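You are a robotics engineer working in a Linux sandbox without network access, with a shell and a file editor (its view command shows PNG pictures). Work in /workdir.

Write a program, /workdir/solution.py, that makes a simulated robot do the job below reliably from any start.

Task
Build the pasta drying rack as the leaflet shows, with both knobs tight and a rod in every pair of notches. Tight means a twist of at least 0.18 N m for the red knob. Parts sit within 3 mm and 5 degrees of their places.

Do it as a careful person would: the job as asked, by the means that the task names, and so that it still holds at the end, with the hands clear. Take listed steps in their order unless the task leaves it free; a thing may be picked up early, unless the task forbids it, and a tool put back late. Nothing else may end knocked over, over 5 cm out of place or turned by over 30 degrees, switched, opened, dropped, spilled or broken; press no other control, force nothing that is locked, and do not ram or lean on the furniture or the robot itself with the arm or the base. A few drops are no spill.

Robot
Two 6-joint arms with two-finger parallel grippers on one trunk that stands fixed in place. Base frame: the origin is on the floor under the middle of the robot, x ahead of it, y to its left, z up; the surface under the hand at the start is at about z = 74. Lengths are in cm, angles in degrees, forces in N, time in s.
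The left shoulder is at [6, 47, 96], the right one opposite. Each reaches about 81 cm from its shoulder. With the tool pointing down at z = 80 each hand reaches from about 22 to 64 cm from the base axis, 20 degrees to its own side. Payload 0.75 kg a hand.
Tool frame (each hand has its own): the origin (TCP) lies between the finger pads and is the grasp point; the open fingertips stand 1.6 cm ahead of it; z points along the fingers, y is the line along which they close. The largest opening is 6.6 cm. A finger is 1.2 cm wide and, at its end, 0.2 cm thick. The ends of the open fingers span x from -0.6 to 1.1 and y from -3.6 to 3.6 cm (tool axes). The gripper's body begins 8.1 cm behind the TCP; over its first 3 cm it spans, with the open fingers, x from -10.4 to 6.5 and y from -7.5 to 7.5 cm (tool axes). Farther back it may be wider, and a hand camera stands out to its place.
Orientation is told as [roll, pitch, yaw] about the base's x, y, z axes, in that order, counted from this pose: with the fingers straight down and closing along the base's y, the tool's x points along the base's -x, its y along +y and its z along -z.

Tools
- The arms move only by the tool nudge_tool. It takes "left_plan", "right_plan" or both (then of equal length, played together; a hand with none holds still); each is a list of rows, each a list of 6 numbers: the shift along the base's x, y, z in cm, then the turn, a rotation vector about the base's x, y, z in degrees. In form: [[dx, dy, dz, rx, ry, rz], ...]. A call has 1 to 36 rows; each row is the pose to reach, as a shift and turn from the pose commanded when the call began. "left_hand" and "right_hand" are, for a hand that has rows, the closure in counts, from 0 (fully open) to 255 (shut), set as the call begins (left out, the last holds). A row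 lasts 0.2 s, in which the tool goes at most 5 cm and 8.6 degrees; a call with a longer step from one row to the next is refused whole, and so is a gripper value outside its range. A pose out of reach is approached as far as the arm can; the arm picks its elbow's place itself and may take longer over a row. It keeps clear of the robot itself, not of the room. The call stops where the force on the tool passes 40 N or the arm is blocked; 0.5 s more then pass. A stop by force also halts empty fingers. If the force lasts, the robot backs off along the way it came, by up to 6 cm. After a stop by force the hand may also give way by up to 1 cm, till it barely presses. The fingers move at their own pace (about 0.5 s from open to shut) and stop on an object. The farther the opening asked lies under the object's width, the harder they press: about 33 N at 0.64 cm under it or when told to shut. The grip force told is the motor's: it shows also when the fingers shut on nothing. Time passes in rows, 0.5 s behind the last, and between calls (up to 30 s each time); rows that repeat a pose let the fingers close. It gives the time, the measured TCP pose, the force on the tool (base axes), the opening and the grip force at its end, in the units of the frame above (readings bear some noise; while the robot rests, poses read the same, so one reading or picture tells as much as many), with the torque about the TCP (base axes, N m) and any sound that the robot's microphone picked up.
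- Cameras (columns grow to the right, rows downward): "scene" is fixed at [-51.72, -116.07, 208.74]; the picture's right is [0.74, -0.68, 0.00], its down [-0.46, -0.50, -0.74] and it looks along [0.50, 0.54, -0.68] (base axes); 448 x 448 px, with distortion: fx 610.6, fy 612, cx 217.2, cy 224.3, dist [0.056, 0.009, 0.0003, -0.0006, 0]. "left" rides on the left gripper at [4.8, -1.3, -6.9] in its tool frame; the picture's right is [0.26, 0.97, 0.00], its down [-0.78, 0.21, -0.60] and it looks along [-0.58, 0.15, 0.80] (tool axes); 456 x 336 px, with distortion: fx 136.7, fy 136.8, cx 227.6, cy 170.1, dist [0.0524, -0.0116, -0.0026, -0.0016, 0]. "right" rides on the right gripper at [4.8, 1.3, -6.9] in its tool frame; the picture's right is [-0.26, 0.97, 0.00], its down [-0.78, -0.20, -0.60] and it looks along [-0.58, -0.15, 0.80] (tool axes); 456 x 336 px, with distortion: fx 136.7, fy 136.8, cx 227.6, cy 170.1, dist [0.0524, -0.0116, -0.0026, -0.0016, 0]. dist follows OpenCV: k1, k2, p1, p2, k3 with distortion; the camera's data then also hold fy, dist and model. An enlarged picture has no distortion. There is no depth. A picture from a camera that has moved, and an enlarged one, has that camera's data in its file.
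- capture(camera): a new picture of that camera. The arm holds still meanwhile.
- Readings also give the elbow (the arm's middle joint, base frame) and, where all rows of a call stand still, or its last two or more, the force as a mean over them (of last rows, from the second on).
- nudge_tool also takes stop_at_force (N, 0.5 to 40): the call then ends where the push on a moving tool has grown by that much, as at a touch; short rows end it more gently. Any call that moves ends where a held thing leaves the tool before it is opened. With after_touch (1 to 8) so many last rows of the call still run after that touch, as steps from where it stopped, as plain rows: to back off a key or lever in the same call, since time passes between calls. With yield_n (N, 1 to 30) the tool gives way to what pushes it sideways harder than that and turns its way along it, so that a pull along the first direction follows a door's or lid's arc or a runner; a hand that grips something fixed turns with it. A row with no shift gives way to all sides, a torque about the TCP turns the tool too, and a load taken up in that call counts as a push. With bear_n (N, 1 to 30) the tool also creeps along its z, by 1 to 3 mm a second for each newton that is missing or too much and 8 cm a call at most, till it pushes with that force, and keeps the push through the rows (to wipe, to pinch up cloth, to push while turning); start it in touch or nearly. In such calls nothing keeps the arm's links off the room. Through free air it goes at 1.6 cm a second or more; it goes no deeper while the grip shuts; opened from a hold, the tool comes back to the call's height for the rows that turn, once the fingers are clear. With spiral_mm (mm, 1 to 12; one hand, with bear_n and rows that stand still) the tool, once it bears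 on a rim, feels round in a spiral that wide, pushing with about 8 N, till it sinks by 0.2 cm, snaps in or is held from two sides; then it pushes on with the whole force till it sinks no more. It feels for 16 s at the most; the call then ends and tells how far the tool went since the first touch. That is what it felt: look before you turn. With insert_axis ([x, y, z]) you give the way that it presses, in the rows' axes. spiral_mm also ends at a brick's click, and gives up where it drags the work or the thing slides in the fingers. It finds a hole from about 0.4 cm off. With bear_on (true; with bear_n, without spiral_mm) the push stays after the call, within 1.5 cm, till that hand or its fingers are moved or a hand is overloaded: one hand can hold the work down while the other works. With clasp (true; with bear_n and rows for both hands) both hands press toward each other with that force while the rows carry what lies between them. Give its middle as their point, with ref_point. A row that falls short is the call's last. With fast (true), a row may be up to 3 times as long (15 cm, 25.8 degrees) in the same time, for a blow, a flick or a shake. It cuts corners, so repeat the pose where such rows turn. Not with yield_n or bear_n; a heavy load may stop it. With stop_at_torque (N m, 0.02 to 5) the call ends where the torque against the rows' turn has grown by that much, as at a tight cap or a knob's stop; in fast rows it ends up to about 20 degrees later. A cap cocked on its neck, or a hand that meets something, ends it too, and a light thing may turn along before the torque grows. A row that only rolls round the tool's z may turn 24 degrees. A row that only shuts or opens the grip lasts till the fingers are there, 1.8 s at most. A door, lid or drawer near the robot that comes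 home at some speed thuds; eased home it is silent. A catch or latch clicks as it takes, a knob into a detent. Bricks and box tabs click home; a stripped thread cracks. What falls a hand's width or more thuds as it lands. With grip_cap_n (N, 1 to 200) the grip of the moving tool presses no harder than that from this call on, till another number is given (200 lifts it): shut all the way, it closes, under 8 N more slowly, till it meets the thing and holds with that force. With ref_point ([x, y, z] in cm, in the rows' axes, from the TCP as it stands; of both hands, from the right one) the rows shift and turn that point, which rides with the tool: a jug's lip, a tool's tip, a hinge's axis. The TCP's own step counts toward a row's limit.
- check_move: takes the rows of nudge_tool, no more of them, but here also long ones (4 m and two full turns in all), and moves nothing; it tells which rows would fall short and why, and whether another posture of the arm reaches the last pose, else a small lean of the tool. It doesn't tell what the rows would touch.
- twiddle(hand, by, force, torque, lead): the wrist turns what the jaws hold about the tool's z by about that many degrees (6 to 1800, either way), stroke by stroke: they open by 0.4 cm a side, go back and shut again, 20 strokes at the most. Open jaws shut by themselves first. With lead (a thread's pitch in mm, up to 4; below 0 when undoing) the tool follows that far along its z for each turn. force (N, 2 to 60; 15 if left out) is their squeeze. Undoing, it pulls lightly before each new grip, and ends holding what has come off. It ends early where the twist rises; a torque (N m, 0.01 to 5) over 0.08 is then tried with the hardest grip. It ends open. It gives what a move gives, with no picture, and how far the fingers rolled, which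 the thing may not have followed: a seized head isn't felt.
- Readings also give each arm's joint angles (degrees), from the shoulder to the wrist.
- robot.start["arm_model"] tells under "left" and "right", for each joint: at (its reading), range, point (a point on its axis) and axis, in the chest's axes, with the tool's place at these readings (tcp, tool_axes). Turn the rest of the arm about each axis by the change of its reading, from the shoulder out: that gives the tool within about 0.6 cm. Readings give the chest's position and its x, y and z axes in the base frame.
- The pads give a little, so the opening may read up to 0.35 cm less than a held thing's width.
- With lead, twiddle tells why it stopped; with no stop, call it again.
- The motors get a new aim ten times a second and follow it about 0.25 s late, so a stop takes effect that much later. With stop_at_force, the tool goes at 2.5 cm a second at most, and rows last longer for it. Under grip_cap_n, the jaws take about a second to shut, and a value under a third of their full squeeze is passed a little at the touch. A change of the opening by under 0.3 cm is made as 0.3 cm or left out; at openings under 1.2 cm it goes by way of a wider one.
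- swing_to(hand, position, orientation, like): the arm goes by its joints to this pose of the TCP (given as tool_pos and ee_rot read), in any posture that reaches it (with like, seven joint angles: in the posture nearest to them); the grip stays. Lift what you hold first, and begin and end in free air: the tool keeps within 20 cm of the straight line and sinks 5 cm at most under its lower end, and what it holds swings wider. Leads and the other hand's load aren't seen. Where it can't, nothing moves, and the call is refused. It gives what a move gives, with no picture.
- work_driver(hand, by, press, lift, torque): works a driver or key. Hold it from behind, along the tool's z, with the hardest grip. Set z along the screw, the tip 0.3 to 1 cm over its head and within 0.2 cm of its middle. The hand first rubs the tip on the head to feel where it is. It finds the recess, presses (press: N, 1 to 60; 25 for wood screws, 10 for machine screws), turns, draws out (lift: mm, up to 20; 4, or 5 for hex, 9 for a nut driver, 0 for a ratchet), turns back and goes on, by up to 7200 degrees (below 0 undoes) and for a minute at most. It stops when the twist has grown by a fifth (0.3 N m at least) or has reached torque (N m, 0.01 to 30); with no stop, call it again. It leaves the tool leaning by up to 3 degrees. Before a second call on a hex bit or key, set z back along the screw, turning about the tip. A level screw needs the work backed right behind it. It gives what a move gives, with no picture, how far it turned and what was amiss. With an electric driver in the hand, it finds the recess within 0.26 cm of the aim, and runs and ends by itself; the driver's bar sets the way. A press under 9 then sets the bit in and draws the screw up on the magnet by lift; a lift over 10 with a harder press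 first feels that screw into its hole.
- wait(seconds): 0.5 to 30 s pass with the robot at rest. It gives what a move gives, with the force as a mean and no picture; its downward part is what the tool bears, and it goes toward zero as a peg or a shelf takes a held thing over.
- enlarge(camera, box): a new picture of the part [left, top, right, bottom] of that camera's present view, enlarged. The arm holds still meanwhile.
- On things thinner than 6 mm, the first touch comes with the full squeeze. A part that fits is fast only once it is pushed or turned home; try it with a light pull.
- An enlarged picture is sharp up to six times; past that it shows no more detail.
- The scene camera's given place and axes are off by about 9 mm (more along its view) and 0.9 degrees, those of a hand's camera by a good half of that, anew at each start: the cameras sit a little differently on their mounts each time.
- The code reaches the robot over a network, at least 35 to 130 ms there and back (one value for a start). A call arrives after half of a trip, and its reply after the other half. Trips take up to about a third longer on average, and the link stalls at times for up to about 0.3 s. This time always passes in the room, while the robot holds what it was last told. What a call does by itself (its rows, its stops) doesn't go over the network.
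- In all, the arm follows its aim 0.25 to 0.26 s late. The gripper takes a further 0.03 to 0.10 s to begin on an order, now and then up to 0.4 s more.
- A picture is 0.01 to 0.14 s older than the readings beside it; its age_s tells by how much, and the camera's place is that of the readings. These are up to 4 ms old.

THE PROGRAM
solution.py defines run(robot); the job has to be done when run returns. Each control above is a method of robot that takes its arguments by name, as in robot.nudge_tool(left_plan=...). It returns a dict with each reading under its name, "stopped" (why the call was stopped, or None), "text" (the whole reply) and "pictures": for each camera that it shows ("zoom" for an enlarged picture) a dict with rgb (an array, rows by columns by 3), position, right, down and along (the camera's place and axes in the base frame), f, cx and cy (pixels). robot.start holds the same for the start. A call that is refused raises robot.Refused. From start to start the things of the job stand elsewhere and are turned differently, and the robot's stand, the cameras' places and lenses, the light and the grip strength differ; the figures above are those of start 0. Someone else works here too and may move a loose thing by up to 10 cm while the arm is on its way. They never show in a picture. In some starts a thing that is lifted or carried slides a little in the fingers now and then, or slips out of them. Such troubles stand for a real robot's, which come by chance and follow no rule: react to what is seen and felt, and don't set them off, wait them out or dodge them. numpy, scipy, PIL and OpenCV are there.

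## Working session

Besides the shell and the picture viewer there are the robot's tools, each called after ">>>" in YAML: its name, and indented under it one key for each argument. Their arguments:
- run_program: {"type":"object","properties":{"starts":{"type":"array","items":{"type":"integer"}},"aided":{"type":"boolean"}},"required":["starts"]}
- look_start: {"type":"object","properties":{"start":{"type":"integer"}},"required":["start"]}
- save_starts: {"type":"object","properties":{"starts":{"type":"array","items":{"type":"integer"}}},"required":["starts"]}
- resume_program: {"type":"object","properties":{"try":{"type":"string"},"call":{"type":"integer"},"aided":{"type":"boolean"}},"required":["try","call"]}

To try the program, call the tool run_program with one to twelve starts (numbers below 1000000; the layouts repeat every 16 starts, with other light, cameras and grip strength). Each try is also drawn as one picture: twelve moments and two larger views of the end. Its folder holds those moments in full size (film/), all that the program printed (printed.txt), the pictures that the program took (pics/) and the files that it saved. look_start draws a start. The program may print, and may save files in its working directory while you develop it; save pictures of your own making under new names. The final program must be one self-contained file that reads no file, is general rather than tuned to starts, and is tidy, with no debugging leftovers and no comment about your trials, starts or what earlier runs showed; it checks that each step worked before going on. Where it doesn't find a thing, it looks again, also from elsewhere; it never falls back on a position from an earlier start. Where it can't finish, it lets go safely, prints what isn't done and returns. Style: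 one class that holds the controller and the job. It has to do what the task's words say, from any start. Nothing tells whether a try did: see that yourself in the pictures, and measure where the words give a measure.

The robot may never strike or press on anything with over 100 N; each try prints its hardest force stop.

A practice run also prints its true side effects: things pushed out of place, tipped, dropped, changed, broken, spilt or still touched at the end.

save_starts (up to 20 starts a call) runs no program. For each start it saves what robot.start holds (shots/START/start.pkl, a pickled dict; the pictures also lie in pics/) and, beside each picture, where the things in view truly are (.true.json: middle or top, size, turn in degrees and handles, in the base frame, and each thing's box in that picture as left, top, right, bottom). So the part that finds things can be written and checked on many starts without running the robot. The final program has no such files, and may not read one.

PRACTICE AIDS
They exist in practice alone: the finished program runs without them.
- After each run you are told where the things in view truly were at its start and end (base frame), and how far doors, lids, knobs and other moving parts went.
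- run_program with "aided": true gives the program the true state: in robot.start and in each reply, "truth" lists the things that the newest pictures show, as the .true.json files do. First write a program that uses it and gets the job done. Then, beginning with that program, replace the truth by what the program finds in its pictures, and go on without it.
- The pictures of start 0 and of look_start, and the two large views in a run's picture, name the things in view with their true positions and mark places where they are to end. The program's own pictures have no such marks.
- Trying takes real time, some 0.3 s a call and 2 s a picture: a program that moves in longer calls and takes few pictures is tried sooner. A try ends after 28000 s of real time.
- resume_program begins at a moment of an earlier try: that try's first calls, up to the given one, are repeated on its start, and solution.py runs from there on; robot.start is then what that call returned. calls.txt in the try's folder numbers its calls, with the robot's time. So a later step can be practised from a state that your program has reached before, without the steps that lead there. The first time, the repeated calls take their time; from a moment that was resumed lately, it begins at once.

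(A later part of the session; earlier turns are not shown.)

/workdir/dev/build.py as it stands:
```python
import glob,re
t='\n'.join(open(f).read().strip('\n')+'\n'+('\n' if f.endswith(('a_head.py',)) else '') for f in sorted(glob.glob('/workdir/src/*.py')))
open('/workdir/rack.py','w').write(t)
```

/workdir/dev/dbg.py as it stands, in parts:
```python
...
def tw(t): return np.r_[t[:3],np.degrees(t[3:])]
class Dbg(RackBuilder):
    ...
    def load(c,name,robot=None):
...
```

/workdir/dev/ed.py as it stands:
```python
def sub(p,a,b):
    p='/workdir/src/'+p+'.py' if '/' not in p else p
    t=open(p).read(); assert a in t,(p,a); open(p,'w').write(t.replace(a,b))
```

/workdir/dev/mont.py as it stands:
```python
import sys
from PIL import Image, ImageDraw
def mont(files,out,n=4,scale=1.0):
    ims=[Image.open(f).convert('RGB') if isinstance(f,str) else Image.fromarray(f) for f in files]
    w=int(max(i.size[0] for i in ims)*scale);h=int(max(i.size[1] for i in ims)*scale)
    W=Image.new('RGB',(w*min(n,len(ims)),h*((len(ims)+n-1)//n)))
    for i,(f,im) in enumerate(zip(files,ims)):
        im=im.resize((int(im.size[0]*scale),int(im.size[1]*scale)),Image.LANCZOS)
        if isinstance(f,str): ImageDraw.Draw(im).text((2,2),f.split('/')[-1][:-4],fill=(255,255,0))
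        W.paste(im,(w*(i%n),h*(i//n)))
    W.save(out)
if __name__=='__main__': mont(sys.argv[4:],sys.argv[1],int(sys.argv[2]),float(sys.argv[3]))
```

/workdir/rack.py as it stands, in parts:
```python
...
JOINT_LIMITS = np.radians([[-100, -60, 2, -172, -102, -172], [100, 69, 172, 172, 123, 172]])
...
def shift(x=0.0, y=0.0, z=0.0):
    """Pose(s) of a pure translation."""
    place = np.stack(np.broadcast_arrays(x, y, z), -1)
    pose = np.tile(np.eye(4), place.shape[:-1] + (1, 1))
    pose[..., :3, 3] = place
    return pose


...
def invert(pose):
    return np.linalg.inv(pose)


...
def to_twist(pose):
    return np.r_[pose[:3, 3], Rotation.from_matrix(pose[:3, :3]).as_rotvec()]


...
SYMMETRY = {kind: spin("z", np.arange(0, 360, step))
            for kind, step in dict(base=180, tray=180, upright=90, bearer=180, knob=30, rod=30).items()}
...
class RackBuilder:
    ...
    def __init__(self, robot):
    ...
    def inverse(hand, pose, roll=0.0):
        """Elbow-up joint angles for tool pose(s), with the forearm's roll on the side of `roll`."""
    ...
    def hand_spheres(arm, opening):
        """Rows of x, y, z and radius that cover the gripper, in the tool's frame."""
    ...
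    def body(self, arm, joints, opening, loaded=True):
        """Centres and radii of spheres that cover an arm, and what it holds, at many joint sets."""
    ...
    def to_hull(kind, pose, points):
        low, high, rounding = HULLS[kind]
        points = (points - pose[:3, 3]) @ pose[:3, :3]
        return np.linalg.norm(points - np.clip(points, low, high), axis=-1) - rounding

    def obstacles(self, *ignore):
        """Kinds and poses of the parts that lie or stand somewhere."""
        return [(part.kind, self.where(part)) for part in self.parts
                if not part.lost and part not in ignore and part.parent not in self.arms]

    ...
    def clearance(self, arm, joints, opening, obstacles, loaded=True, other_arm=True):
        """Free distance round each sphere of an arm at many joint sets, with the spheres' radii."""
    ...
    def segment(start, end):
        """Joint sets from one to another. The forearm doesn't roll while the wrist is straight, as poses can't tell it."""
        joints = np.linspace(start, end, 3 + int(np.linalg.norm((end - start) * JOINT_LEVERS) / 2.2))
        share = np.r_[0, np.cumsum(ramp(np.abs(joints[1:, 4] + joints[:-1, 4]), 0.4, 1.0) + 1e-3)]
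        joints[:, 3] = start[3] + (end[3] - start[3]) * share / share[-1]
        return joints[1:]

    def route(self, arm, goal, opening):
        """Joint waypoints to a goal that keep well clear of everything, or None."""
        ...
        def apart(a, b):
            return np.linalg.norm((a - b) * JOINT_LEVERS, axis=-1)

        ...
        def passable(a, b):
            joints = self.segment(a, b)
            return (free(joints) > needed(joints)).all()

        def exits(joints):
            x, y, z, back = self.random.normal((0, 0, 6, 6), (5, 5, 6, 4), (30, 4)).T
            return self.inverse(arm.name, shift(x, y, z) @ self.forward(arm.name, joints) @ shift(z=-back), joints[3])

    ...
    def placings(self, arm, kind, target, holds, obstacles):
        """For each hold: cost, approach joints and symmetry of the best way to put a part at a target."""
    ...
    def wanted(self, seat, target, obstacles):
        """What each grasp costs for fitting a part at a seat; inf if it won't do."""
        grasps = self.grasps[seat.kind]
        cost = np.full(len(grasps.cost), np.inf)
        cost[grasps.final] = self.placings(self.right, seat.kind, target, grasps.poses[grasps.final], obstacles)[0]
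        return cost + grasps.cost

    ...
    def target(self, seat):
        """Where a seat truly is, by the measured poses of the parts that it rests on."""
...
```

View /tmp/m.png

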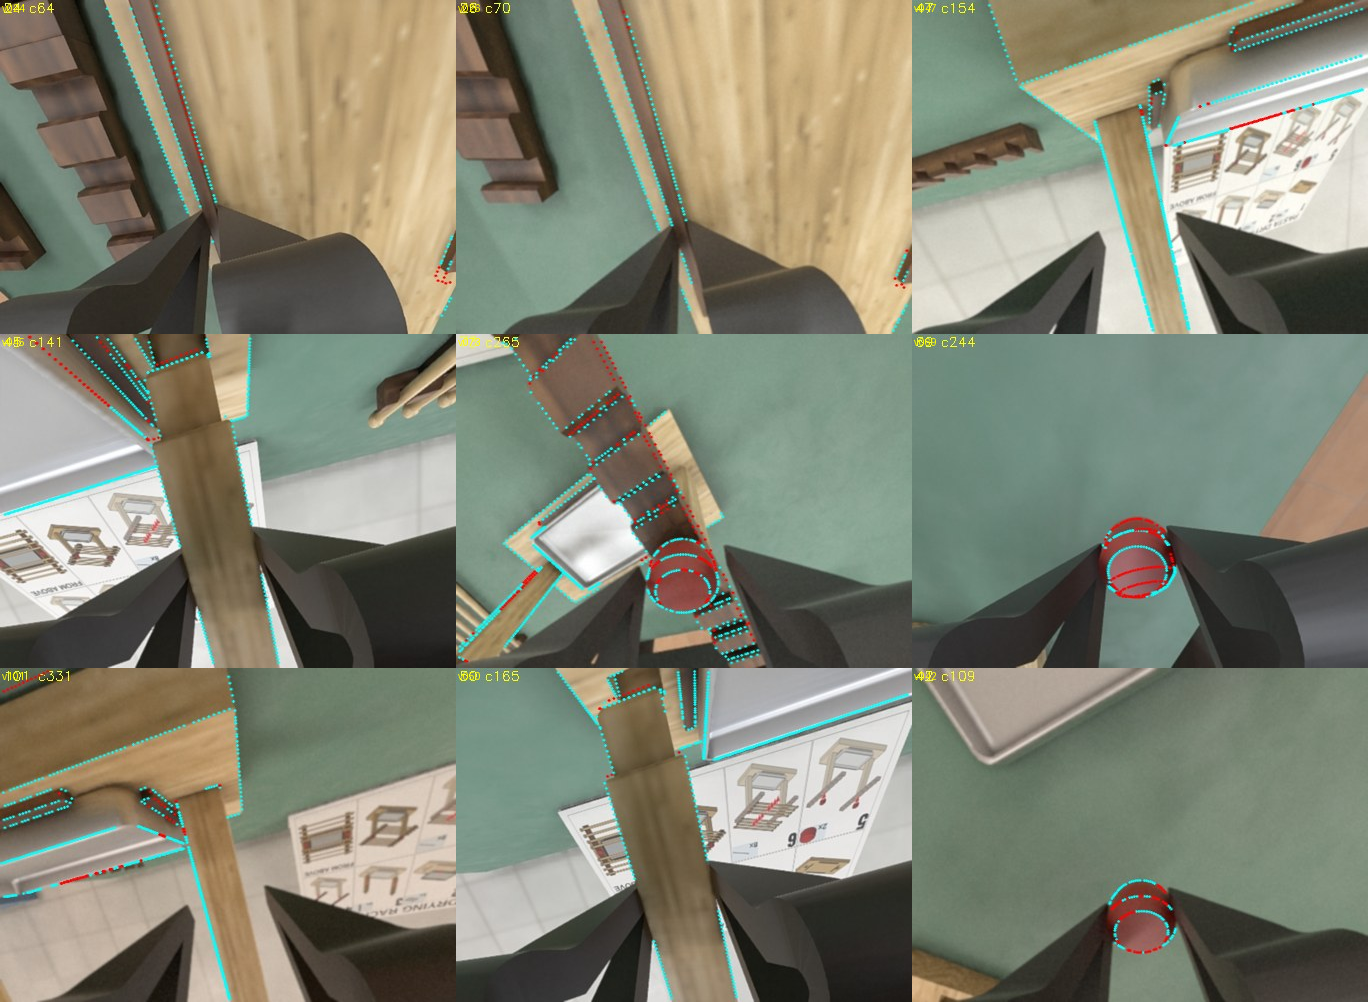

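```bash
cd /workdir; cat src/b_models.py
```

```text
    # ------------------------------------------------------------------ models of the parts

    @staticmethod
    def block(x, y, z, material, top=None, drawn=True):
        """A box, or with `top` (x and y at the second z) a tapered one. A lone number means +-."""
        x, y, z, top_x, top_y = [(-v, v) if np.isscalar(v) else v for v in (x, y, z, *(top or (x, y)))]
        corners = [[[(a, b, c) for a in xs] for b in ys] for xs, ys, c in ((x, y, z[0]), (top_x, top_y, z[1]))]
        return np.array(corners, float), material, drawn

    @staticmethod
    def shape(blocks=(), profile=(), material=None):
        """Bounding planes and edge points of blocks, with a round piece whose profile gives radii along z."""
        normals, offsets, points, steps = [], [], [np.zeros((0, 3))], [np.zeros((0, 3))]
        for corners, _, drawn in blocks:
            for axis in range(3):
                faces = np.moveaxis(corners, axis, 0)
                for face in faces:
                    normal = np.cross(face[1, 1] - face[0, 0], face[1, 0] - face[0, 1])
                    normal *= np.sign(normal @ (face.mean((0, 1)) - corners.mean((0, 1, 2)))) / np.linalg.norm(normal)
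                    normals.append(normal)
                    offsets.append(normal @ face[0, 0])
                for start, end in zip(faces[0].reshape(4, 3), faces[1].reshape(4, 3)):
                    count = int(np.linalg.norm(end - start) / 0.15)
                    if drawn and count > 1:
                        points.append(start + (end - start) * np.arange(1, count)[:, None] / count)
                        steps.append(np.tile((end - start) / count, (count - 1, 1)))
        extent = np.vstack([corners.reshape(-1, 3) for corners, _, _ in blocks] + [[(-r, -r, z), (r, r, z)] for z, r in profile])
        return SimpleNamespace(normals=np.array(normals), offsets=np.array(offsets), profile=profile, material=material,
                               materials=np.array([b[1] for b in blocks]), points=np.vstack(points),
                               steps=np.vstack(steps), low=extent.min(0), high=extent.max(0))

    def part_shapes(self):
        block = self.block
        inner, outer, board, rail = SOCKET_X - SOCKET_HALF, SOCKET_X + SOCKET_HALF, (0, BASE_TOP), (BASE_TOP, 3.05)
        base = [block(inner, 6.5, board, PINE)]
        walls = [0.83, *np.add.outer(NOTCHES, (-NOTCH_HALF, NOTCH_HALF)).ravel(), 12.9]
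        bearer = []
        for s in (-1, 1):
            base += [block((s * outer, s * 14), 6.5, board, PINE),
                     block((inner, outer), (s * SOCKET_HALF, s * 6.5), board, PINE),
                     block((-inner, -outer), (s * SOCKET_HALF, s * 6.5), board, PINE),
                     block((s * inner, s * outer), SOCKET_HALF, (0, 0.5), PINE, drawn=False),
                     block((s * 9.15, s * 9.75), 3.5, rail, WALNUT), block(7, (s * 5.15, s * 5.75), rail, WALNUT)]
            bearer += [block(walls[0], (s * walls[0], s * 1.3), (0, BEARER_TOP), WALNUT)]
            bearer += [block((s * walls[0], s * walls[-1]), 1.3, (0, NOTCH_FLOOR), WALNUT)]
            for a, b in s * np.reshape(walls, (-1, 2)):
                ridge = (a + 0.15 * s * (abs(a) > 1), b - 0.15 * s * (abs(b) < 12))
                bearer += [block((a, b), 1.3, (NOTCH_FLOOR, 1.55), WALNUT),
                           block((a, b), 1.3, (1.55, BEARER_TOP), WALNUT, top=(ridge, 1.3))]
        head = POST_LENGTH + HEAD_TENON
        upright = [block(1.29, 1.29, (0, POST_LENGTH), PINE), block(1, 1, (0, 0.2 - FOOT_TENON), PINE),
                   block(1, 1, (0.2 - FOOT_TENON, -FOOT_TENON), PINE, top=(0.85, 0.85)),
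                   block(0.8, 0.8, (POST_LENGTH, head - 0.2), PINE),
                   block(0.8, 0.8, (head - 0.2, head), PINE, top=(0.65, 0.65))]
        tray = [block(9.02, 4.45, (1.779, 1.78), STEEL), block(8.45, 5.02, (1.779, 1.78), STEEL),
                block(8.9, 4.9, (1.777, 1.778), STEEL, drawn=False), block(8.9, 4.9, (0, 1.77), ANY, drawn=False)]
        bead = [(13.4, ROD_RADIUS), (13.7, 0.73), (14.2, 0.73), (14.6, 0.35)]
        return {"base": self.shape(base), "tray": self.shape(tray), "bearer": self.shape(bearer),
                "upright": self.shape(upright, [(head, 0.29), (POST_LENGTH + BEARER_TOP + STUD, 0.29)], STEEL),
                "knob": self.shape((), [(0, 1.36), (0.6, 1.515), (1.74, 1.515), (2.2, 1.11)], RED),
                "rod": self.shape((), [(-z, r) for z, r in bead[::-1]] + bead, PINE)}

    def finger_shape(self, opening):
        """Both fingers as tapered blocks, from sections of (z, x span, y span beyond the opening)."""
        sections = [(1.46, (-0.2, 0.79), (0, 0.16)), (-2.0, (-1.47, 1.44), (0.34, 1.73)),
                    (-3.4, (-2.1, 1.8), (0.4, 2.4)), (-5.0, (-3.2, 2.7), (0.5, 2.7)), (-8.0, (-3.2, 2.7), (0.5, 2.7))]
        return self.shape([self.block(x0, s * (opening / 2 + np.array(y0)), (z0, z1), BLACK, drawn=z0 > 0,
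                                      top=(x1, s * (opening / 2 + np.array(y1))))
                           for (z0, x0, y0), (z1, x1, y1) in zip(sections, sections[1:]) for s in (-1, 1)])
```

```bash
cd /workdir; p(){ echo "== $1 $2"; grep -n "^\[$2 .*SETBACK" runs/027_start$1/log.txt | cut -d: -f1 | { read n; sed -n "$((n-$3)),$((n+$4))p" runs/027_start$1/log.txt; } | grep -v 'settled\|DUMP' | sed 's/  */ /g; s/ q \[[^]]*\]//; s/\[ /[/g; s/ \]/]/g' | cut -c1-140; }; p 17 124 9 14; p 23 85 9 22; p 20 180 8 25
```

```text
== 17 124
[117 133s] drive right 3 1.3s at [37.12 -68.54 75.8] miss [0.01 0.02 0.05 -0.25 -0.31 -0.22] F [1.2, -1.1, 3.8] o 4.64
[118 134s] gripped 2.54
[119 135s] drive right 5 1.4s at [37.11 -68.46 81.55] miss [-0.02 -0.07 0.2 -0.23 -0.19 0.12] F [0.0, -0.2, -6.1] o 2.54
[120 135s] v 43 upright 1 OK q=0.84/0.78 n=138 d [0.08 -0.02 -0.01 0.3 1.35 0.54]
[121 138s] drive right 2 2.5s at [37.07 -68.45 83.97] miss [0.04 -0.01 0.03 -0.02 -0. -0.01] F [1.1, -0.4, -6.7] o 2.54
[122 140s] drive right 1 2.1s at [37.09 -68.54 84.] miss [-0.02 0.09 0. 0.29 0.08 0.08] F [2.6, -1.3, -1.6] o 2.54
[123 142s] drive right 1 2.2s at [37.08 -68.54 84.] miss [0.01 -0. -0. 0.02 0.05 -0.01] F [3.1, -1.8, -2.3] o 2.54
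[124 144s] drive right 1 2.1s at [37.08 -68.54 84.01] miss [-0. 0. -0.01 0. 0. 0.] F [2.3, -2.6, -1.9] o 2.54
[124 144s] SETBACK RuntimeError('the right arm found no way') ['assemble', 'fill', 'fit_part', 'travel']
[124 144s] INSPECT
[125 149s] drive right 33 4.6s at [40.85 -10.55 86.92] miss [0.12 0.04 -0.32 0.26 0.03 0.07] F [-4.9, -5.5, -0.7] o 2.54
[126 149s] v 44 base 1 OK q=0.87/0.55 n=165 d [-0. 0.04 0.03 0.05 0.01 0.05]
[126 149s] v 44 tray 1 OK q=0.84/0.52 n=179 d [-0.11 0.03 -0.06 0.42 0.14 0.04]
[127 154s] drive right 24 4.9s at [44.14 -34.33 86.35] miss [0.02 0.06 0.25 -0.25 0.06 0.03] F [-4.6, -1.4, 0.7] o 2.54
[128 154s] v 45 base 1 OK q=0.86/0.53 n=160 d [-0.11 -0.04 0. 0. 0.04 -0.]
[128 154s] v 45 tray 1 OK q=0.83/0.50 n=194 d [-0.05 -0.02 -0.06 0.31 -0.12 -0.13]
[128 154s] seat tray 1 0.19 own [-0.06 -0. -0.11] base [-0. 0.06 -0.11 0.91 -0.08 0.32]
[128 154s] INSPECTED 1 lost []
[128 154s] FILL upright
[131 160s] drive right 34 6.4s at [40.94 -11.42 85.07] miss [0.05 -0.09 -0.01 -0.29 -0.13 -0.04] F [-0.5, 0.7, 1.8] o 2.54
[132 161s] drive right 2 1.0s at [38.15 -11.54 85.13] miss [0.01 0.04 0.15 -0.11 -0.15 0.02] F [3.0, 4.8, -6.6] o 2.54
== 23 85
[78 100s] drive right 2 1.7s at [64.52 -63.19 76.] miss [-0.04 0.06 -0.08 -0.03 0.2 0.13] F [-11.6, 3.7, 1.1] o 2.56
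[79 101s] gripped 0.24
[80 102s] drive right 5 1.4s at [64.28 -63.03 81.14] miss [0.32 -0.14 0.91 -0.31 -1.07 0.] F [1.5, -0.3, -5.4] o 0.24
[81 102s] v 30 tray 1 OK q=0.87/0.50 n=114 d [0.03 0.01 -0.04 0.46 -0.19 0.2]
[82 105s] drive right 2 2.7s at [64.26 -62.99 84.05] miss [0.01 -0.04 -0.05 -0.01 0.07 -0.3] F [1.1, -0.5, -6.6] o 0.24
[83 108s] drive right 1 2.8s at [64.44 -63.01 84.38] miss [-0.17 0.02 -0.33 0.03 0.39 -0.02] F [0.7, -0.4, -3.0] o 0.24
[84 110s] drive right 1 2.4s at [64.35 -63.02 84.44] miss [0.08 0.01 -0.06 -0.05 -0.22 -0.08] F [-3.5, 0.7, -3.2] o 0.24
[85 113s] drive right 1 2.3s at [64.38 -63.02 84.47] miss [-0.03 0. -0.03 0.03 0.04 -0.01] F [-4.2, 1.6, -2.7] o 0.24
[85 113s] SETBACK RuntimeError('the right arm found no way') ['assemble', 'fill', 'fit_part', 'travel']
[85 113s] INSPECT
[86 115s] drive right 1 2.2s at [64.4 -63.03 84.51] miss [-0.01 0.01 -0.04 0.06 0.01 -0.02] F [-3.0, 0.6, -2.2] o 0.24
[87 117s] drive right 1 2.1s at [64.43 -63.05 84.55] miss [-0.04 0.02 -0.04 0.01 0.08 0.01] F [-2.3, 0.3, -2.2] o 0.24
[88 119s] drive right 1 2.3s at [64.44 -63.06 84.59] miss [-0.01 0.01 -0.04 0.01 0.04 0.] F [-1.0, 0.7, -2.7] o 0.24
[89 121s] drive right 1 2.1s at [64.43 -63.06 84.64] miss [0.01 0. -0.05 0.02 -0. -0.01] F [-1.5, -0.5, -2.6] o 0.24
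[89 121s] SETBACK RuntimeError('the right arm found no way') ['recover', 'inspect', 'look_over', 'travel']
[89 121s] LAY right tray 1 [56.5 -62.5 74.]
[90 125s] drive right 11 3.3s at [50.94 -60.92 79.74] miss [0.03 0.16 0.29 0.25 0.01 0.42] F [10.4, -5.2, -5.7] o 0.24
[91 125s] v 31 tray 1 OK q=0.87/0.50 n=114 d [-0.01 0.03 0.02 0.47 -0.09 -0.18]
[92 126s] drive right 3 1.4s at [50.92 -60.76 77.04] miss [0.04 -0.03 -0.19 -0.09 0.04 -0.06] F [-8.3, 2.7, 2.0] o 0.24
[93 127s] drive right 1 1.1s at [50.99 -60.81 76.07] miss [-0.03 0.02 -0.12 0. 0.27 -0.16] F [-8.5, 3.5, 3.6] o 0.24
[95 130s] drive right 4 1.5s at [51.57 -62.86 81.6] miss [-0.02 0. 0.11 -0.06 -0.36 -0.17] F [0.4, 0.4, -5.4] o 2.24
[96 130s] v 32 tray 1 OK q=0.87/0.60 n=336 d [-0.01 0.05 -0.07 0.04 -0.08 -0.16]
[96 130s] INSPECT
[97 137s] drive right 34 7.3s at [46.47 -15.49 86.51] miss [0.15 -0.06 0.09 -0.23 -0.13 -0.03] F [-5.6, -5.4, -1.0] o 6.6
[98 137s] v 33 base 1 OK q=0.87/0.56 n=266 d [0. 0. -0.02 0.15 0.25 0.17]
[99 142s] drive right 19 4.9s at [50.4 -39.71 86.85] miss [-0.19 0.01 -0.25 -0.12 0.45 -0.25] F [2.2, 0.0, -5.2] o 6.6
[100 142s] v 34 base 1 OK q=0.87/0.56 n=272 d [-0.05 0.04 -0.03 0.09 -0.01 -0.01]
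[100 142s] INSPECTED 0 lost []
== 20 180
[175 210s] drive right 2 1.6s at [26.01 -19.97 79.84] miss [-0.02 -0.09 -0.01 0. 0.08 -0.19] F [0.8, 1.4, 3.0] o 4.55
[176 210s] v 53 bearer 2 OK q=0.64/0.46 n=117 d [0.03 -0.02 -0.07 -0.02 -0.08 -0.06]
[177 211s] drive right 3 1.6s at [25.74 -20.15 76.27] miss [-0.1 0.03 0.07 -0.05 0.1 0.17] F [0.0, 1.1, 2.8] o 4.55
[178 212s] gripped 2.54
[179 214s] drive right 5 1.4s at [25.55 -20.23 82.45] miss [0.14 0.04 -0.22 0.11 -0.32 -0.31] F [-0.3, 0.2, -5.9] o 2.54
[180 214s] v 54 bearer 2 OK q=0.83/0.76 n=90 d [0.05 -0.04 0.1 -0.81 0.15 0.08]
[180 214s] SETBACK RuntimeError("bearer 2 can't be fitted as it is held") ['assemble', 'fill', 'fit_part']
[180 214s] INSPECT
[181 221s] drive right 38 7.6s at [41.77 -11.66 105.76] miss [0.15 -0.07 0.24 0.39 0.1 0.33] F [-8.2, -7.6, -4.8] o 2.54
[182 221s] v 55 base 1 OK q=0.87/0.50 n=69 d [-0.04 -0.02 0. -0.02 0.04 -0.02]
[182 221s] v 55 tray 1 OK q=0.87/0.50 n=42 d [-0.03 -0.03 0. -0.03 0.03 0.]
[182 221s] v 55 bearer 1 OK q=0.78/0.52 n=90 d [0.06 -0.05 0.07 0.03 0.01 -0.03]
[183 227s] drive right 19 5.9s at [50.19 -32.4 105.71] miss [-0.13 -0.09 -0.07 -0.53 -0.04 -0.23] F [7.3, 2.6, 1.3] o 2.54
[184 227s] v 56 base 1 OK q=0.87/0.50 n=103 d [0.12 -0.14 0.03 -0.13 -0.12 -0.01]
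[184 227s] v 56 tray 1 OK q=0.85/0.50 n=80 d [0.08 0.01 0.02 0.01 -0.09 0.02]
[184 227s] seat tray 1 0.09 own [0.02 -0. -0.07] base [-0.01 -0.01 -0.07 0.07 -0.15 -0.3]
[184 227s] seat upright 2 0.13 own [0.08 0.1 -0.03] base [0.06 -0.12 -0.03 -0.32 0.14 -0.3]
[184 227s] seat upright 1 0.03 own [0.01 0.01 0.01] base [0. -0.01 0.01 0.21 -0.08 -0.6]
[184 227s] seat bearer 1 0.05 own [-0.04 -0.01 0.] base [0.02 -0.12 -0.02 0.3 0.06 -0.32]
[184 227s] INSPECTED 4 lost []
[184 227s] FILL bearer
[184 227s] SETBACK RuntimeError("bearer 2 can't be fitted as it is held") ['assemble', 'fill', 'fit_part']
[184 227s] LAY right bearer 2 [35.5 -79. 74.]
[185 232s] drive right 31 4.2s at [36.83 -79.26 80.26] miss [-0.01 0.26 -0.12 0.07 -0.16 0.47] F [1.4, -1.2, 2.5] o 2.54
[186 232s] v 57 bearer 2 OK q=0.80/0.63 n=97 d [0. -0. -0.01 -0.2 -0.1 0.05]
[187 233s] drive right 3 1.3s at [36.75 -78.95 76.75] miss [0.08 -0.05 0.19 0.15 0.04 -0.36] F [0.4, -0.9, 2.6] o 2.54
[188 234s] drive right 1 1.0s at [36.8 -79.01 76.28] miss [0.02 0.02 -0.24 0.05 0.04 0.15] F [-5.5, 5.5, 7.1] o 2.54
[190 237s] drive right 4 1.4s at [36.87 -79. 82.17] miss [-0.02 -0.12 -0.01 -0.22 -0.17 -0.16] F [-0.4, -1.9, -4.9] o 4.52
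[191 237s] v 58 bearer 2 OK q=0.85/0.51 n=96 d [-0.04 -0.01 0.07 -0.05 -0.12 0.01]
[191 237s] INSPECT
```

```bash
cd /workdir/dev; cat > /tmp/m2.py <<'E'
from dbg import *
Dbg.__init__(Dbg.__new__(Dbg),SimpleNamespace(start=pickle.load(open('/workdir/shots/0/start.pkl','rb'))))
for d,f in (('20','set180'),('17','set124'),('23','set85')):
    b=Dbg.load(f'/workdir/runs/027_start{d}/{f}.pkl'); b.logf=sys.stdout
    seat=next(s for s in b.seats if not s.done); arm=b.right; part=arm.load; g=b.grasps[seat.kind]
    print(d,seat.kind,'grasp',arm.grasp,'wanted',b.wanted(seat,b.target(seat),b.obstacles())[g.final],'hold',tw(to_twist(part.pose@g.poses[arm.grasp])))
    cost,j,sym=b.placings(arm,seat.kind,b.target(seat),invert(part.pose)[None],b.obstacles()); print(cost,np.degrees(j),'now',np.degrees(arm.joints))
    if d=='20':
        P=b.target(seat)@SYMMETRY[seat.kind]@invert(part.pose)
        for st in (shift(z=4)@P,P,P@shift(z=-6)): print(np.degrees(b.inverse('right',st)))
    else:
        f,r=b.clearance(arm,np.array([arm.joints+arm.bias,j[0]]),arm.opening,b.obstacles()); print(f.min(1),f.argmin(1),len(r))
        t=time.time(); print([b.route(arm,j[0],arm.opening) is not None for _ in range(6)],time.time()-t)
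        S=b.segment(arm.joints+arm.bias,j[0]); f,r=b.clearance(arm,S,arm.opening,b.obstacles()); print(f.min(1),f.argmin(1))
E
PYTHONPATH=.:$PYTHONPATH python3 /tmp/m2.py
```

```text
20 bearer grasp 7 wanted [1.19  inf  inf 1.19  inf  inf 2.07 2.44  inf 2.07 2.44  inf] hold [ 0.02 -0.   -0.23  0.72  0.17 -0.08]
[inf] [[ 19.74  18.95  76.13  -0.85  85.39 179.05]] now [ 52.13  14.54 120.68   2.7   51.72 133.01]
[[ 19.74  18.95  76.13  -0.85  85.39 179.05]
 [ 19.21  24.41  67.66   0.6   88.1   -1.57]]
[[ 19.74  20.16  82.01  -0.86  78.3  179.15]
 [ 19.21  25.27  73.97   0.61  80.93  -1.65]]
[[ 19.86  18.82  72.5   -0.85  89.15 179.1 ]
 [ 19.14  24.44  63.8    0.6   91.93  -1.61]]
17 upright grasp 0 wanted [3.84 3.44 3.84 3.44 3.84 3.44 3.84 3.44 6.85 5.74 6.85 5.74 6.85 5.74 6.85 5.74] hold [ -0.26  -0.59   0.59 -85.     0.63 -31.43]
[3.53] [[ 65.6   36.05 110.01  81.51 -60.23 -36.3 ]] now [-28.72  27.95  96.46 -10.29  72.32 -23.87]
[ 5.48 -0.19] [49 41] 61
[True, True, True, True, True, True] 6.47728705406189
[ 4.74  4.32  3.94  3.33  2.62  1.91  1.22  0.25 -0.25 -1.35 -1.85 -1.7   0.43 -0.22 -1.89 -1.89 -1.89 -1.89 -1.89 -1.89 -1.89 -1.89 -1.89 -1.89 -1.89 -1.89 -1.89 -1.56 -0.56  1.04  1.55  1.78  1.7   1.05  0.4  -0.18
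 -0.47 -0.41 -0.35 -0.31 -0.27 -0.23 -0.19] [47 46 46 45 44 43 43 42 42 41 41 41 41 49 50 47 46 46 45 45 45 45 46 46 47 48 49 50 50 50 41 41 41 41 41 41 41 41 41 41 41 41 41]
23 tray grasp 5 wanted [1.89 0.74 1.74 1.89 0.74 1.74 5.99 4.65 5.57 5.99 4.65 5.57] hold [ -5.79   9.82  -1.92 -61.7   -0.73 168.88]
[1.] [[ 26.5   42.38  72.76 -19.09  74.22 -60.59]] now [-16.71  47.33  59.27   9.07  54.88 144.69]
[7.04 3.23] [94 78] 105
[False, True, False, False, False, False] 9.097700357437134
[ 4.69  2.49  0.56 -0.64 -1.37 -1.37 -1.37 -1.8  -1.8  -1.8  -1.8  -2.93 -3.4  -3.4  -3.4  -3.4  -3.4  -3.4  -3.07 -1.4  -0.37  1.04  1.7   2.43  3.23] [41 41 41 41 50 50 50 33 28 28 28 36 36 36 36 36 36 36 36 36 49 86 86 86 78]
```

```bash
cd /workdir/dev; cat > /tmp/e.py <<'E'
from ed import sub
sub('g_plan','''            nodes = start + self.random.uniform(-0.4, 1.4, (150, 1)).clip(0, 1) * (goal - start)
            nodes += scatter * self.random.normal((0, -0.6, 0, 0, 0, 0), 1, (150, 6))
            nodes = np.vstack([nodes, exits(start), exits(goal)]).clip(*JOINT_LIMITS * 0.97)
''','''            nodes = start + self.random.uniform(-0.3, 1.3, (240, 1)).clip(0, 1) * (goal - start)
            nodes[:, 1:3] += self.random.uniform(0, 1, (240, 1)) * (TUCKED - nodes[:, 1:3])
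            nodes += scatter * self.random.normal(0, 1, (240, 6))
            nodes = np.vstack([nodes, exits(start), exits(goal)]).clip(*JOINT_LIMITS * 0.97)
''')
sub('g_plan','''            lengths, checked = apart(nodes[:, None], nodes) + 6, set()''','''            lengths, checked = (apart(nodes[:, None], nodes) + 4) ** 1.6, set()''')
sub('g_plan','''                    return np.vstack([self.segment(nodes[a], nodes[b]) for a, b in zip(path, path[1:])])
''','''                    return straightened(nodes[path])
''')
sub('g_plan','''        for scatter, margin in ((0.15, 3), (0.3, 2.5), (0.5, 2), (0.3, 1.2)):''','''        def straightened(way):
            if len(way) == 1:
                return way[1:]
            far = next((i for i in range(len(way) - 1, 1, -1) if passable(way[0], way[i])), 1)
            return np.vstack([self.segment(way[0], way[far]), straightened(way[far:])])

        for scatter, margin in ((0.1, 3), (0.25, 2.5), (0.45, 2), (0.25, 1.2)):''')
sub('a_head','''JOINT_LEVERS =''','''TUCKED = np.radians([-10, 85])  # shoulder and elbow with the hand high and drawn in
JOINT_LEVERS =''')
E
PYTHONPATH=.:$PYTHONPATH python3 /tmp/e.py; python3 build.py; cat >> /tmp/m2.py <<'E'
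    if d=='20':
        J=b.inverse('right',P)[1:]; f,r=b.clearance(arm,J,3.7,b.obstacles(),False,False); print(f.min(),f.argmin(),b.hand_spheres(arm,3.7)[f.argmin()])
        pt=b.body(arm,J,3.7,False)[0][0,f.argmin()]; print(pt,[(k,round(float(b.to_hull(k,p,pt)),2)) for k,p in b.obstacles()][:5])
E
PYTHONPATH=.:$PYTHONPATH python3 /tmp/m2.py | grep -v '^ *\[\['
```

```text
20 bearer grasp 7 wanted [1.19  inf  inf 1.19  inf  inf 2.07 2.44  inf 2.07 2.44  inf] hold [ 0.02 -0.   -0.23  0.72  0.17 -0.08]
[inf] [[ 19.74  18.95  76.13  -0.85  85.39 179.05]] now [ 52.13  14.54 120.68   2.7   51.72 133.01]
 [ 19.21  24.41  67.66   0.6   88.1   -1.57]]
 [ 19.21  25.27  73.97   0.61  80.93  -1.65]]
 [ 19.14  24.44  63.8    0.6   91.93  -1.61]]
-0.08879760487969746 36 [ -8.2   0.  -11.5   3.4]
[ 58.75 -28.28 107.25] [('base', 30.48), ('tray', 29.43), ('upright', 14.08), ('upright', 26.23), ('bearer', 25.06)]
17 upright grasp 0 wanted [3.84 3.44 3.84 3.44 3.84 3.44 3.84 3.44 6.85 5.74 6.85 5.74 6.85 5.74 6.85 5.74] hold [ -0.26  -0.59   0.59 -85.     0.63 -31.43]
[3.53] [[ 65.6   36.05 110.01  81.51 -60.23 -36.3 ]] now [-28.72  27.95  96.46 -10.29  72.32 -23.87]
[ 5.48 -0.19] [49 41] 61
[True, True, True, True, True, True] 0.5457801818847656
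[ 4.74  4.32  3.94  3.33  2.62  1.91  1.22  0.25 -0.25 -1.35 -1.85 -1.7   0.43 -0.22 -1.89 -1.89 -1.89 -1.89 -1.89 -1.89 -1.89 -1.89 -1.89 -1.89 -1.89 -1.89 -1.89 -1.56 -0.56  1.04  1.55  1.78  1.7   1.05  0.4  -0.18
 -0.47 -0.41 -0.35 -0.31 -0.27 -0.23 -0.19] [47 46 46 45 44 43 43 42 42 41 41 41 41 49 50 47 46 46 45 45 45 45 46 46 47 48 49 50 50 50 41 41 41 41 41 41 41 41 41 41 41 41 41]
23 tray grasp 5 wanted [1.89 0.74 1.74 1.89 0.74 1.74 5.99 4.65 5.57 5.99 4.65 5.57] hold [ -5.79   9.82  -1.92 -61.7   -0.73 168.88]
[1.] [[ 26.5   42.38  72.76 -19.09  74.22 -60.59]] now [-16.71  47.33  59.27   9.07  54.88 144.69]
[7.04 3.23] [94 78] 105
[True, True, True, True, True, True] 1.7512784004211426
[ 4.69  2.49  0.56 -0.64 -1.37 -1.37 -1.37 -1.8  -1.8  -1.8  -1.8  -2.93 -3.4  -3.4  -3.4  -3.4  -3.4  -3.4  -3.07 -1.4  -0.37  1.04  1.7   2.43  3.23] [41 41 41 41 50 50 50 33 28 28 28 36 36 36 36 36 36 36 36 36 49 86 86 86 78]
```

```bash
cd /workdir; cat > dev/ctx.sh <<'E'
#!/bin/bash
# ctx.sh run regex before after
f=/workdir/runs/$1/log.txt; n=$(grep -n -m1 "$2" $f | cut -d: -f1)
sed -n "$((n>$3?n-$3:1)),$((n+$4))p" $f | grep -v "${X:-settled\|DUMP}" | sed 's/  */ /g; s/ q \[[^]]*\]//; s/\[ /[/g; s/ \]/]/g; s/\([ []\)-0\.\([] ]\)/\10\2/g; s/\([ []\)-0\.\([] ]\)/\10\2/g' | cut -c1-${W:-140}
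E
chmod +x dev/ctx.sh; X='DUMP\|v [0-9]* tray' dev/ctx.sh 027_start27 '^.270 .*SETBACK' 75 1
```

```text
[219 256s] settled True [-0.05 0.04 -0.01 -0.25 -0.05 0.02]
[220 256s] v 76 upright 1 OK q=0.87/0.50 n=172 d [-0.01 0.1 -0.01 0.03 0 -0.02]
[221 257s] drive right 3 1.4s at [40.27 -64.08 75.85] miss [0.07 -0.02 0.01 0.09 -0.13 0.19] F [2.3, -0.3, 2.5] o 4.62
[221 257s] settled True [0.07 -0.02 0.01 0.09 -0.13 0.19]
[222 258s] gripped 2.52
[223 259s] drive right 5 1.4s at [40.22 -63.98 81.66] miss [0.01 -0.06 0.16 -0.25 -0.2 -0.02] F [-0.6, 0.2, -5.2] o 2.52
[224 259s] v 77 upright 1 OK q=0.82/0.70 n=107 d [0.04 -0.02 -0.02 -0.08 1.12 -0.94]
[227 266s] drive right 43 6.4s at [45.48 -24.02 85.17] miss [0.05 0.06 -0.14 -0.23 -0.26 0.1] F [1.2, 0.6, 1.8] o 2.52
[228 267s] drive right 2 1.0s at [42.71 -23.88 85.27] miss [0.01 0.02 0 0.04 0.21 -0.21] F [4.3, 4.1, -6.6] o 2.52
[229 267s] v 78 upright 1 OK q=0.82/0.19 n=92 d [-0.02 -0.05 -0.09 0.13 0.1 0.81]
[229 267s] v 78 base 1 OK q=0.67/0.28 n=80 d [-0.04 -0.09 0.07 -0.1 0.07 0.22]
[230 268s] drive right 3 1.7s at [45.45 -24.04 83.75] miss [0.09 0.07 0.18 0.35 -0.1 -0.22] F [-3.9, -3.6, 3.9] o 2.52
[230 268s] settled True [0.1 0.11 0.18 0.35 -0.1 -0.22]
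[231 268s] v 79 upright 1 OK q=0.85/0.52 n=49 d [0.05 0.1 0.11 1.16 -0.28 -1.44]
[231 268s] v 79 base 1 OK q=0.71/0.33 n=96 d [0.03 -0.15 0.07 -0.21 0.1 0.21]
[232 270s] drive right 1 1.5s at [45.5 -23.99 83.5] miss [-0.12 -0.03 -0.07 -0.17 0.14 0.71] F [3.2, 4.6, -7.8] o 2.52
[233 271s] drive right 1 0.8s at [45.41 -23.88 83.29] miss [0.03 -0.08 0.07 0.03 -0.2 -0.33] F [0.8, 1.3, -3.8] o 2.52
[234 272s] drive right 1 0.9s at [45.44 -23.98 83.42] miss [0 0.01 -0.06 -0.02 0.12 0.05] F [0.5, 0.3, -0.4] o 2.52
[234 272s] settled True [-0.04 0 0.01 0.26 -0.16 0.44]
[235 273s] drive right 1 1.0s at [45.58 -23.81 82.97] miss [-0.2 -0.2 -0.6 -0.16 0.91 -0.37] F [-3.5, -1.5, 11.0] o 2.52
[237 275s] pushed 5.0 [45.65 -23.86 82.98] [-1.2, 0.1, 7.8]
[237 275s] LOWERED False [0.33 0.19 1.91 0.41 -0.78 0.03]
[238 276s] drive right 3 1.3s at [45.85 -23.66 86.18] miss [-0.2 -0.19 -0.21 0.08 0.07 -0.05] F [3.8, 4.9, -7.4] o 2.52
[239 277s] drive right 3 1.2s at [42.62 -24.11 85.3] miss [-0.03 0.15 0.08 -0.21 0.43 -0.04] F [3.7, 4.4, -7.7] o 2.52
[240 277s] v 80 upright 1 OK q=0.85/0.59 n=89 d [-0.02 0 0.01 -0.7 0.45 -0.1]
[240 277s] v 80 base 1 OK q=0.73/0.48 n=84 d [-0.04 0.05 0.02 -0.09 -0.07 -0.14]
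[241 279s] drive right 3 1.6s at [45.21 -24.03 83.74] miss [0.19 0.07 0.12 0.23 -0.52 0.09] F [-4.0, -3.3, 2.5] o 2.52
[242 280s] drive right 1 0.9s at [45.29 -23.93 83.91] miss [0. -0.04 0.06 0.08 -0.2 -0.09] F [0.9, 0.8, -2.0] o 2.52
[242 280s] settled True [0.1 -0.03 -0.05 0.07 -0.02 -0.12]
[243 280s] v 81 upright 1 OK q=0.85/0.50 n=85 d [-0.01 -0.03 0.02 -0.03 0.06 0.]
[243 280s] v 81 base 1 OK q=0.67/0.23 n=99 d [0.02 -0.03 0.02 -0.09 -0.11 0.02]
[244 281s] drive right 1 1.2s at [45.33 -23.85 83.42] miss [0.04 -0.12 -0.02 -0.33 0.14 -0.24] F [-2.8, -4.5, 2.9] o 2.52
[245 282s] drive right 1 0.8s at [45.34 -24.04 83.45] miss [-0.01 0.07 -0.01 0.2 -0.01 0.14] F [0.0, -0.8, -2.3] o 2.52
[246 283s] drive right 1 1.0s at [45.36 -23.99 83.48] miss [-0.02 0.02 -0.04 0.16 0.1 -0.02] F [-1.3, -0.7, -2.1] o 2.52
[246 283s] settled True [-0.01 0.03 -0.08 0.17 0.26 -0.02]
[247 284s] drive right 1 1.0s at [45.52 -23.79 82.95] miss [-0.15 -0.19 -0.6 -0.37 1.22 -0.34] F [-5.4, -3.8, 8.6] o 2.52
[249 286s] pushed 5.0 [45.71 -23.69 82.93] [-0.1, -0.2, 7.4]
[249 286s] LOWERED False [0.41 0.33 1.9 0.49 -1.01 0.11]
[250 287s] drive right 3 1.2s at [45.75 -23.68 86.04] miss [-0.05 0 -0.11 -0.34 0.09 0.18] F [3.6, 4.5, -7.0] o 2.52
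[251 289s] drive right 3 1.3s at [42.62 -23.92 85.35] miss [-0.05 0.02 -0.04 -0.36 0.22 0.01] F [2.1, 1.8, -4.9] o 2.52
[252 289s] v 82 upright 1 OK q=0.85/0.51 n=88 d [0.02 -0.12 0.03 -1.1 -0.29 -0.24]
[252 289s] v 82 base 1 OK q=0.72/0.27 n=85 d [-0.07 -0.04 0.01 -0.07 0.05 -0.01]
[253 290s] drive right 3 1.7s at [45.32 -24.01 83.77] miss [0.03 0.07 0.04 0.58 -0.29 -0.15] F [-4.1, -3.3, 3.1] o 2.52
[253 290s] settled True [0.07 0.13 0.05 0.58 -0.29 -0.15]
[254 290s] v 83 upright 1 OK q=0.85/0.50 n=85 d [0. -0.03 0.03 -0.06 -0.09 -0.17]
[254 290s] v 83 base 1 OK q=0.71/0.28 n=96 d [0.02 -0.03 0.02 -0.03 -0.07 0.]
[255 292s] drive right 1 1.6s at [45.36 -24.09 83.23] miss [-0.05 0.13 0.12 0.25 -0.07 0.19] F [-2.7, -2.7, 4.4] o 2.52
[256 293s] drive right 1 0.8s at [45.36 -23.92 83.17] miss [0 -0.04 0.05 -0.33 0.03 0.05] F [0.0, 1.1, -3.2] o 2.52
[256 293s] settled True [-0.04 -0.07 0.18 -0.38 -0.08 -0.02]
[257 294s] drive right 1 1.0s at [45.48 -23.87 82.85] miss [-0.17 -0.09 -0.56 -0.05 0.99 -0.01] F [-4.3, -4.8, 9.4] o 2.52
[259 296s] pushed 5.0 [45.78 -23.93 82.79] [-2.7, -1.3, 7.1]
[259 296s] LOWERED False [0.53 0.03 1.8 0.16 -0.83 -0.27]
[260 297s] drive right 3 1.2s at [45.84 -23.8 85.94] miss [-0.07 -0.13 -0.15 0.08 0.12 -0.21] F [3.6, 5.0, -7.3] o 2.52
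[261 298s] drive right 3 1.2s at [42.5 -23.91 85.27] miss [-0.02 0.01 -0.08 -0.2 0.32 -0.02] F [4.0, 3.6, -6.8] o 2.52
[262 298s] v 84 upright 1 OK q=0.81/0.44 n=88 d [0.04 -0.24 0.06 -2.45 -0.51 -0.38]
[262 298s] v 84 base 1 OK q=0.72/0.19 n=82 d [0.01 -0.01 0.02 -0.06 -0.01 -0.01]
[263 300s] drive right 3 1.7s at [45.16 -24. 83.46] miss [0.16 0.04 0.26 0.39 -0.43 -0.02] F [-3.2, -2.9, 3.4] o 2.52
[264 301s] drive right 1 0.8s at [45.24 -23.93 83.71] miss [-0.01 -0.03 -0.01 -0.26 0.01 -0.02] F [-1.5, -0.3, -1.2] o 2.52
[264 301s] settled True [0.05 -0.06 0. -0.26 0.31 -0.04]
[265 301s] v 85 upright 1 OK q=0.85/0.50 n=85 d [0.01 -0.08 0.02 -0.63 -0.15 -0.19]
[265 301s] v 85 base 1 OK q=0.67/0.52 n=98 d [0.03 -0.03 0.01 -0.14 -0.1 0.11]
[266 302s] drive right 1 1.3s at [45.28 -23.99 83.28] miss [0 0.02 -0.03 0.07 -0.24 0.21] F [-3.0, -3.5, 3.3] o 2.52
[266 302s] settled True [0.02 0.03 -0.03 0.07 -0.24 0.21]
[267 303s] drive right 1 1.0s at [45.45 -23.87 82.78] miss [-0.18 -0.1 -0.58 -0.04 1.2 -0.18] F [-4.1, -3.9, 9.4] o 2.52
[269 306s] pushed 5.0 [45.65 -23.93 82.73] [-2.2, -0.5, 6.9]
[269 306s] LOWERED False [0.44 0.07 1.85 0.27 -0.95 -0.34]
[270 307s] drive right 3 1.2s at [45.64 -23.86 85.8] miss [0.01 -0.07 -0.07 0.02 0.34 0.13] F [2.2, 3.1, -7.5] o 2.52
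[270 307s] SETBACK RuntimeError('upright 1 does not go in') ['assemble', 'fill', 'fit_part']
```

```bash
cd /workdir/runs/027_start27; python3 ../../dev/mont.py /tmp/m.png 3 1 v073.jpg v077.jpg v078.jpg v079.jpg v081.jpg v083.jpg v085.jpg v100.jpg v101.jpg; cd /workdir;  X='DUMP\|v [0-9]* tray\|drive\|settled' dev/ctx.sh 027_start27 '^.270 .*SETBACK' 0 140 | head -70
```

```text
[270 307s] SETBACK RuntimeError('upright 1 does not go in') ['assemble', 'fill', 'fit_part']
[270 307s] INSPECT
[274 312s] v 86 base 1 OK q=0.83/0.50 n=106 d [0.03 0.28 -0.01 0.23 -0.09 -0.24]
[276 316s] v 87 base 1 OK q=0.83/0.51 n=119 d [0.08 0.06 0.02 0.07 -0.08 -0.1]
[276 316s] v 87 upright 2 OK q=0.84/0.50 n=56 d [-0.01 0.02 -0.02 0.22 -0.28 -0.26]
[276 316s] seat tray 1 0.22 own [0.12 0.07 -0.03] base [-0.08 0.12 -0.02 0.1 0.01 0.53]
[276 316s] seat upright 2 0.06 own [0.04 0.03 0.03] base [-0.03 0.04 0.03 0.22 -0.26 -0.58]
[276 316s] INSPECTED 2 lost []
[276 316s] FILL upright
[281 323s] v 88 upright 1 OK q=0.86/0.51 n=90 d [0.01 -0.19 0.04 -2.01 -0.22 -0.31]
[281 323s] v 88 base 1 OK q=0.69/0.35 n=83 d [-0.04 -0.11 -0.05 -0.11 -0.08 0.22]
[284 326s] v 89 upright 1 OK q=0.86/0.50 n=87 d [0. -0.05 0.03 -0.44 -0.05 -0.21]
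[284 326s] v 89 base 1 OK q=0.63/0.47 n=96 d [0 -0.04 0.04 -0.04 -0.05 0]
[289 331s] pushed 5.0 [45.63 -23.99 82.6] [-1.1, -0.4, 6.0]
[289 331s] LOWERED False [0.46 0.03 1.83 0.27 -0.6 -0.53]
[292 334s] v 90 upright 1 OK q=0.83/0.50 n=90 d [0.03 -0.22 0.05 -2.31 -0.35 -0.35]
[292 334s] v 90 base 1 OK q=0.74/0.17 n=80 d [0 -0.01 0. -0.01 0.01 -0.01]
[294 335s] v 91 upright 1 OK q=0.86/0.51 n=89 d [0. -0.09 0.04 -0.94 -0.04 -0.29]
[294 335s] v 91 base 1 OK q=0.65/0.48 n=93 d [0.04 -0.03 0.03 -0.02 -0.11 -0.08]
[294 335s] SETBACK RuntimeError('upright 1 has slid in the fingers') ['assemble', 'fill', 'fit_part', 'lower_into', 'line_up', 'look_at_seat
[294 335s] LAY right upright 1 [35.5 -64. 75.3]
[298 344s] v 92 upright 1 OK q=0.81/0.53 n=112 d [-0.02 -0.13 -0.02 -0.43 -0.03 -0.55]
[303 349s] v 93 upright 1 OK q=0.87/0.50 n=194 d [-0.05 0. 0.02 0.02 0.37 0]
[303 349s] INSPECT
[305 352s] v 94 base 1 OK q=0.82/0.50 n=172 d [-0.03 0.26 0.01 0.22 0.03 -0.3]
[305 352s] v 94 upright 2 OK q=0.70/0.50 n=12 d [-0.02 0.04 -0.05 0.2 0.13 0.12]
[307 356s] v 95 base 1 OK q=0.83/0.51 n=180 d [0.08 0.03 0.01 0.02 -0.03 0.03]
[307 356s] v 95 upright 2 OK q=0.85/0.50 n=25 d [0 0 -0.01 -0.02 -0.01 -0.03]
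[307 356s] seat tray 1 0.22 own [0.12 0.08 -0.03] base [-0.09 0.12 -0.03 0.22 -0.01 0.53]
[307 356s] seat upright 2 0.08 own [0.08 0.02 0] base [-0.03 0.08 0 0.45 -0.17 -0.6]
[307 356s] INSPECTED 2 lost []
[307 356s] FILL upright
[307 356s] GRASP right upright 1 3
[309 359s] v 96 upright 1 OK q=0.87/0.50 n=128 d [-0.04 0.01 0.01 0. 0.01 -0.01]
[311 361s] v 97 upright 1 OK q=0.87/0.50 n=116 d [0.06 0.02 -0.03 0.01 -0.24 -0.06]
[313 363s] gripped 2.52
[315 364s] v 98 upright 1 OK q=0.82/0.69 n=114 d [0.03 0.1 0.02 -1.44 0.02 -1.09]
[320 373s] v 99 upright 1 OK q=0.82/0.45 n=48 d [-0.05 -0.14 -0.02 -1.99 0.78 1.03]
[320 373s] v 99 base 1 OK q=0.77/0.49 n=77 d [-0.06 -0.05 -0.02 0.01 -0.01 0.06]
[323 375s] v 100 upright 1 OK q=0.83/0.50 n=46 d [-0.01 -0.02 -0.01 -0.48 0.06 0.03]
[323 375s] v 100 base 1 OK q=0.71/0.51 n=92 d [0.03 -0.05 0.01 -0.1 -0.11 0.12]
[328 381s] pushed 10 [45.65 -23.98 80.99] [-4.8, -1.6, 5.2]
[328 381s] LOWERED True [0.39 0.06 -0.09 0.32 -0.27 -0.4]
[331 383s] v 101 base 1 OK q=0.61/0.09 n=99 d [-0.07 -0.03 -0.01 0.15 -0.04 -0.09]
[331 383s] v 101 upright 1 OK q=0.84/0.50 n=74 d [-0.12 0.05 0.01 0.12 0.28 -0.05]
[331 383s] v 101 upright 1 OK q=0.83/0.50 n=74 d [0.01 0.05 -0.01 0.15 -0.03 0.04]
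[331 383s] FILLED upright 1 0.16 [0.14 0.09 -0.01 0.2 -0.42 0.01]
[331 383s] FILL bearer
[331 383s] GRASP right bearer 1 1
[336 391s] v 102 bearer 1 OK q=0.81/0.51 n=89 d [0.07 0.05 0.03 0. 0.08 0.19]
[338 392s] v 103 bearer 1 OK q=0.83/0.52 n=151 d [0.01 0. 0.09 0. 0.12 -0.1]
[340 395s] gripped 2.52
[342 396s] v 104 bearer 1 OK q=0.85/0.80 n=59 d [-0.01 0. 0.03 0.09 0.32 -0.08]
[345 402s] v 105 bearer 1 OK q=0.84/0.61 n=58 d [0. 0 -0.01 -0.02 -0.17 -0.01]
[345 402s] v 105 base 1 OK q=0.75/0.51 n=187 d [-0.02 0.04 -0.01 -0.01 0.02 -0.09]
[345 402s] v 105 upright 2 OK q=0.77/0.53 n=76 d [-0.09 0.02 -0.11 -0.14 0.4 0.53]
[347 404s] v 106 bearer 1 OK q=0.85/0.59 n=58 d [0 0. 0 0.04 0.01 -0.02]
[347 404s] v 106 base 1 OK q=0.80/0.51 n=145 d [-0.08 0.09 0 0.07 0.11 0]
[352 410s] pushed 10 [46.4 -47.23 95.28] [1.7, 0.3, 8.3]
[352 410s] LOWERED True [0.11 -0.11 -0.11 0.01 -0.47 -0.15]
[355 412s] v 107 base 1 OK q=0.75/0.52 n=153 d [-0.05 0.02 -0.03 -0.02 0.01 0]
[355 412s] v 107 upright 2 OK q=0.71/0.50 n=53 d [0.04 -0.01 0. -0.04 0 0.02]
[355 412s] v 107 bearer 1 OK q=0.83/0.64 n=159 d [0.02 -0.02 -0.15 -0.08 0.24 -0.18]
[355 412s] v 107 bearer 1 OK q=0.84/0.61 n=157 d [0. 0 -0.01 0. -0.03 0.]
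[355 412s] FILLED bearer 1 0.15 [0.01 -0.02 -0.13 -0.14 0.25 -0.13]
[355 412s] FILL bearer
[355 412s] GRASP right bearer 2 5
```

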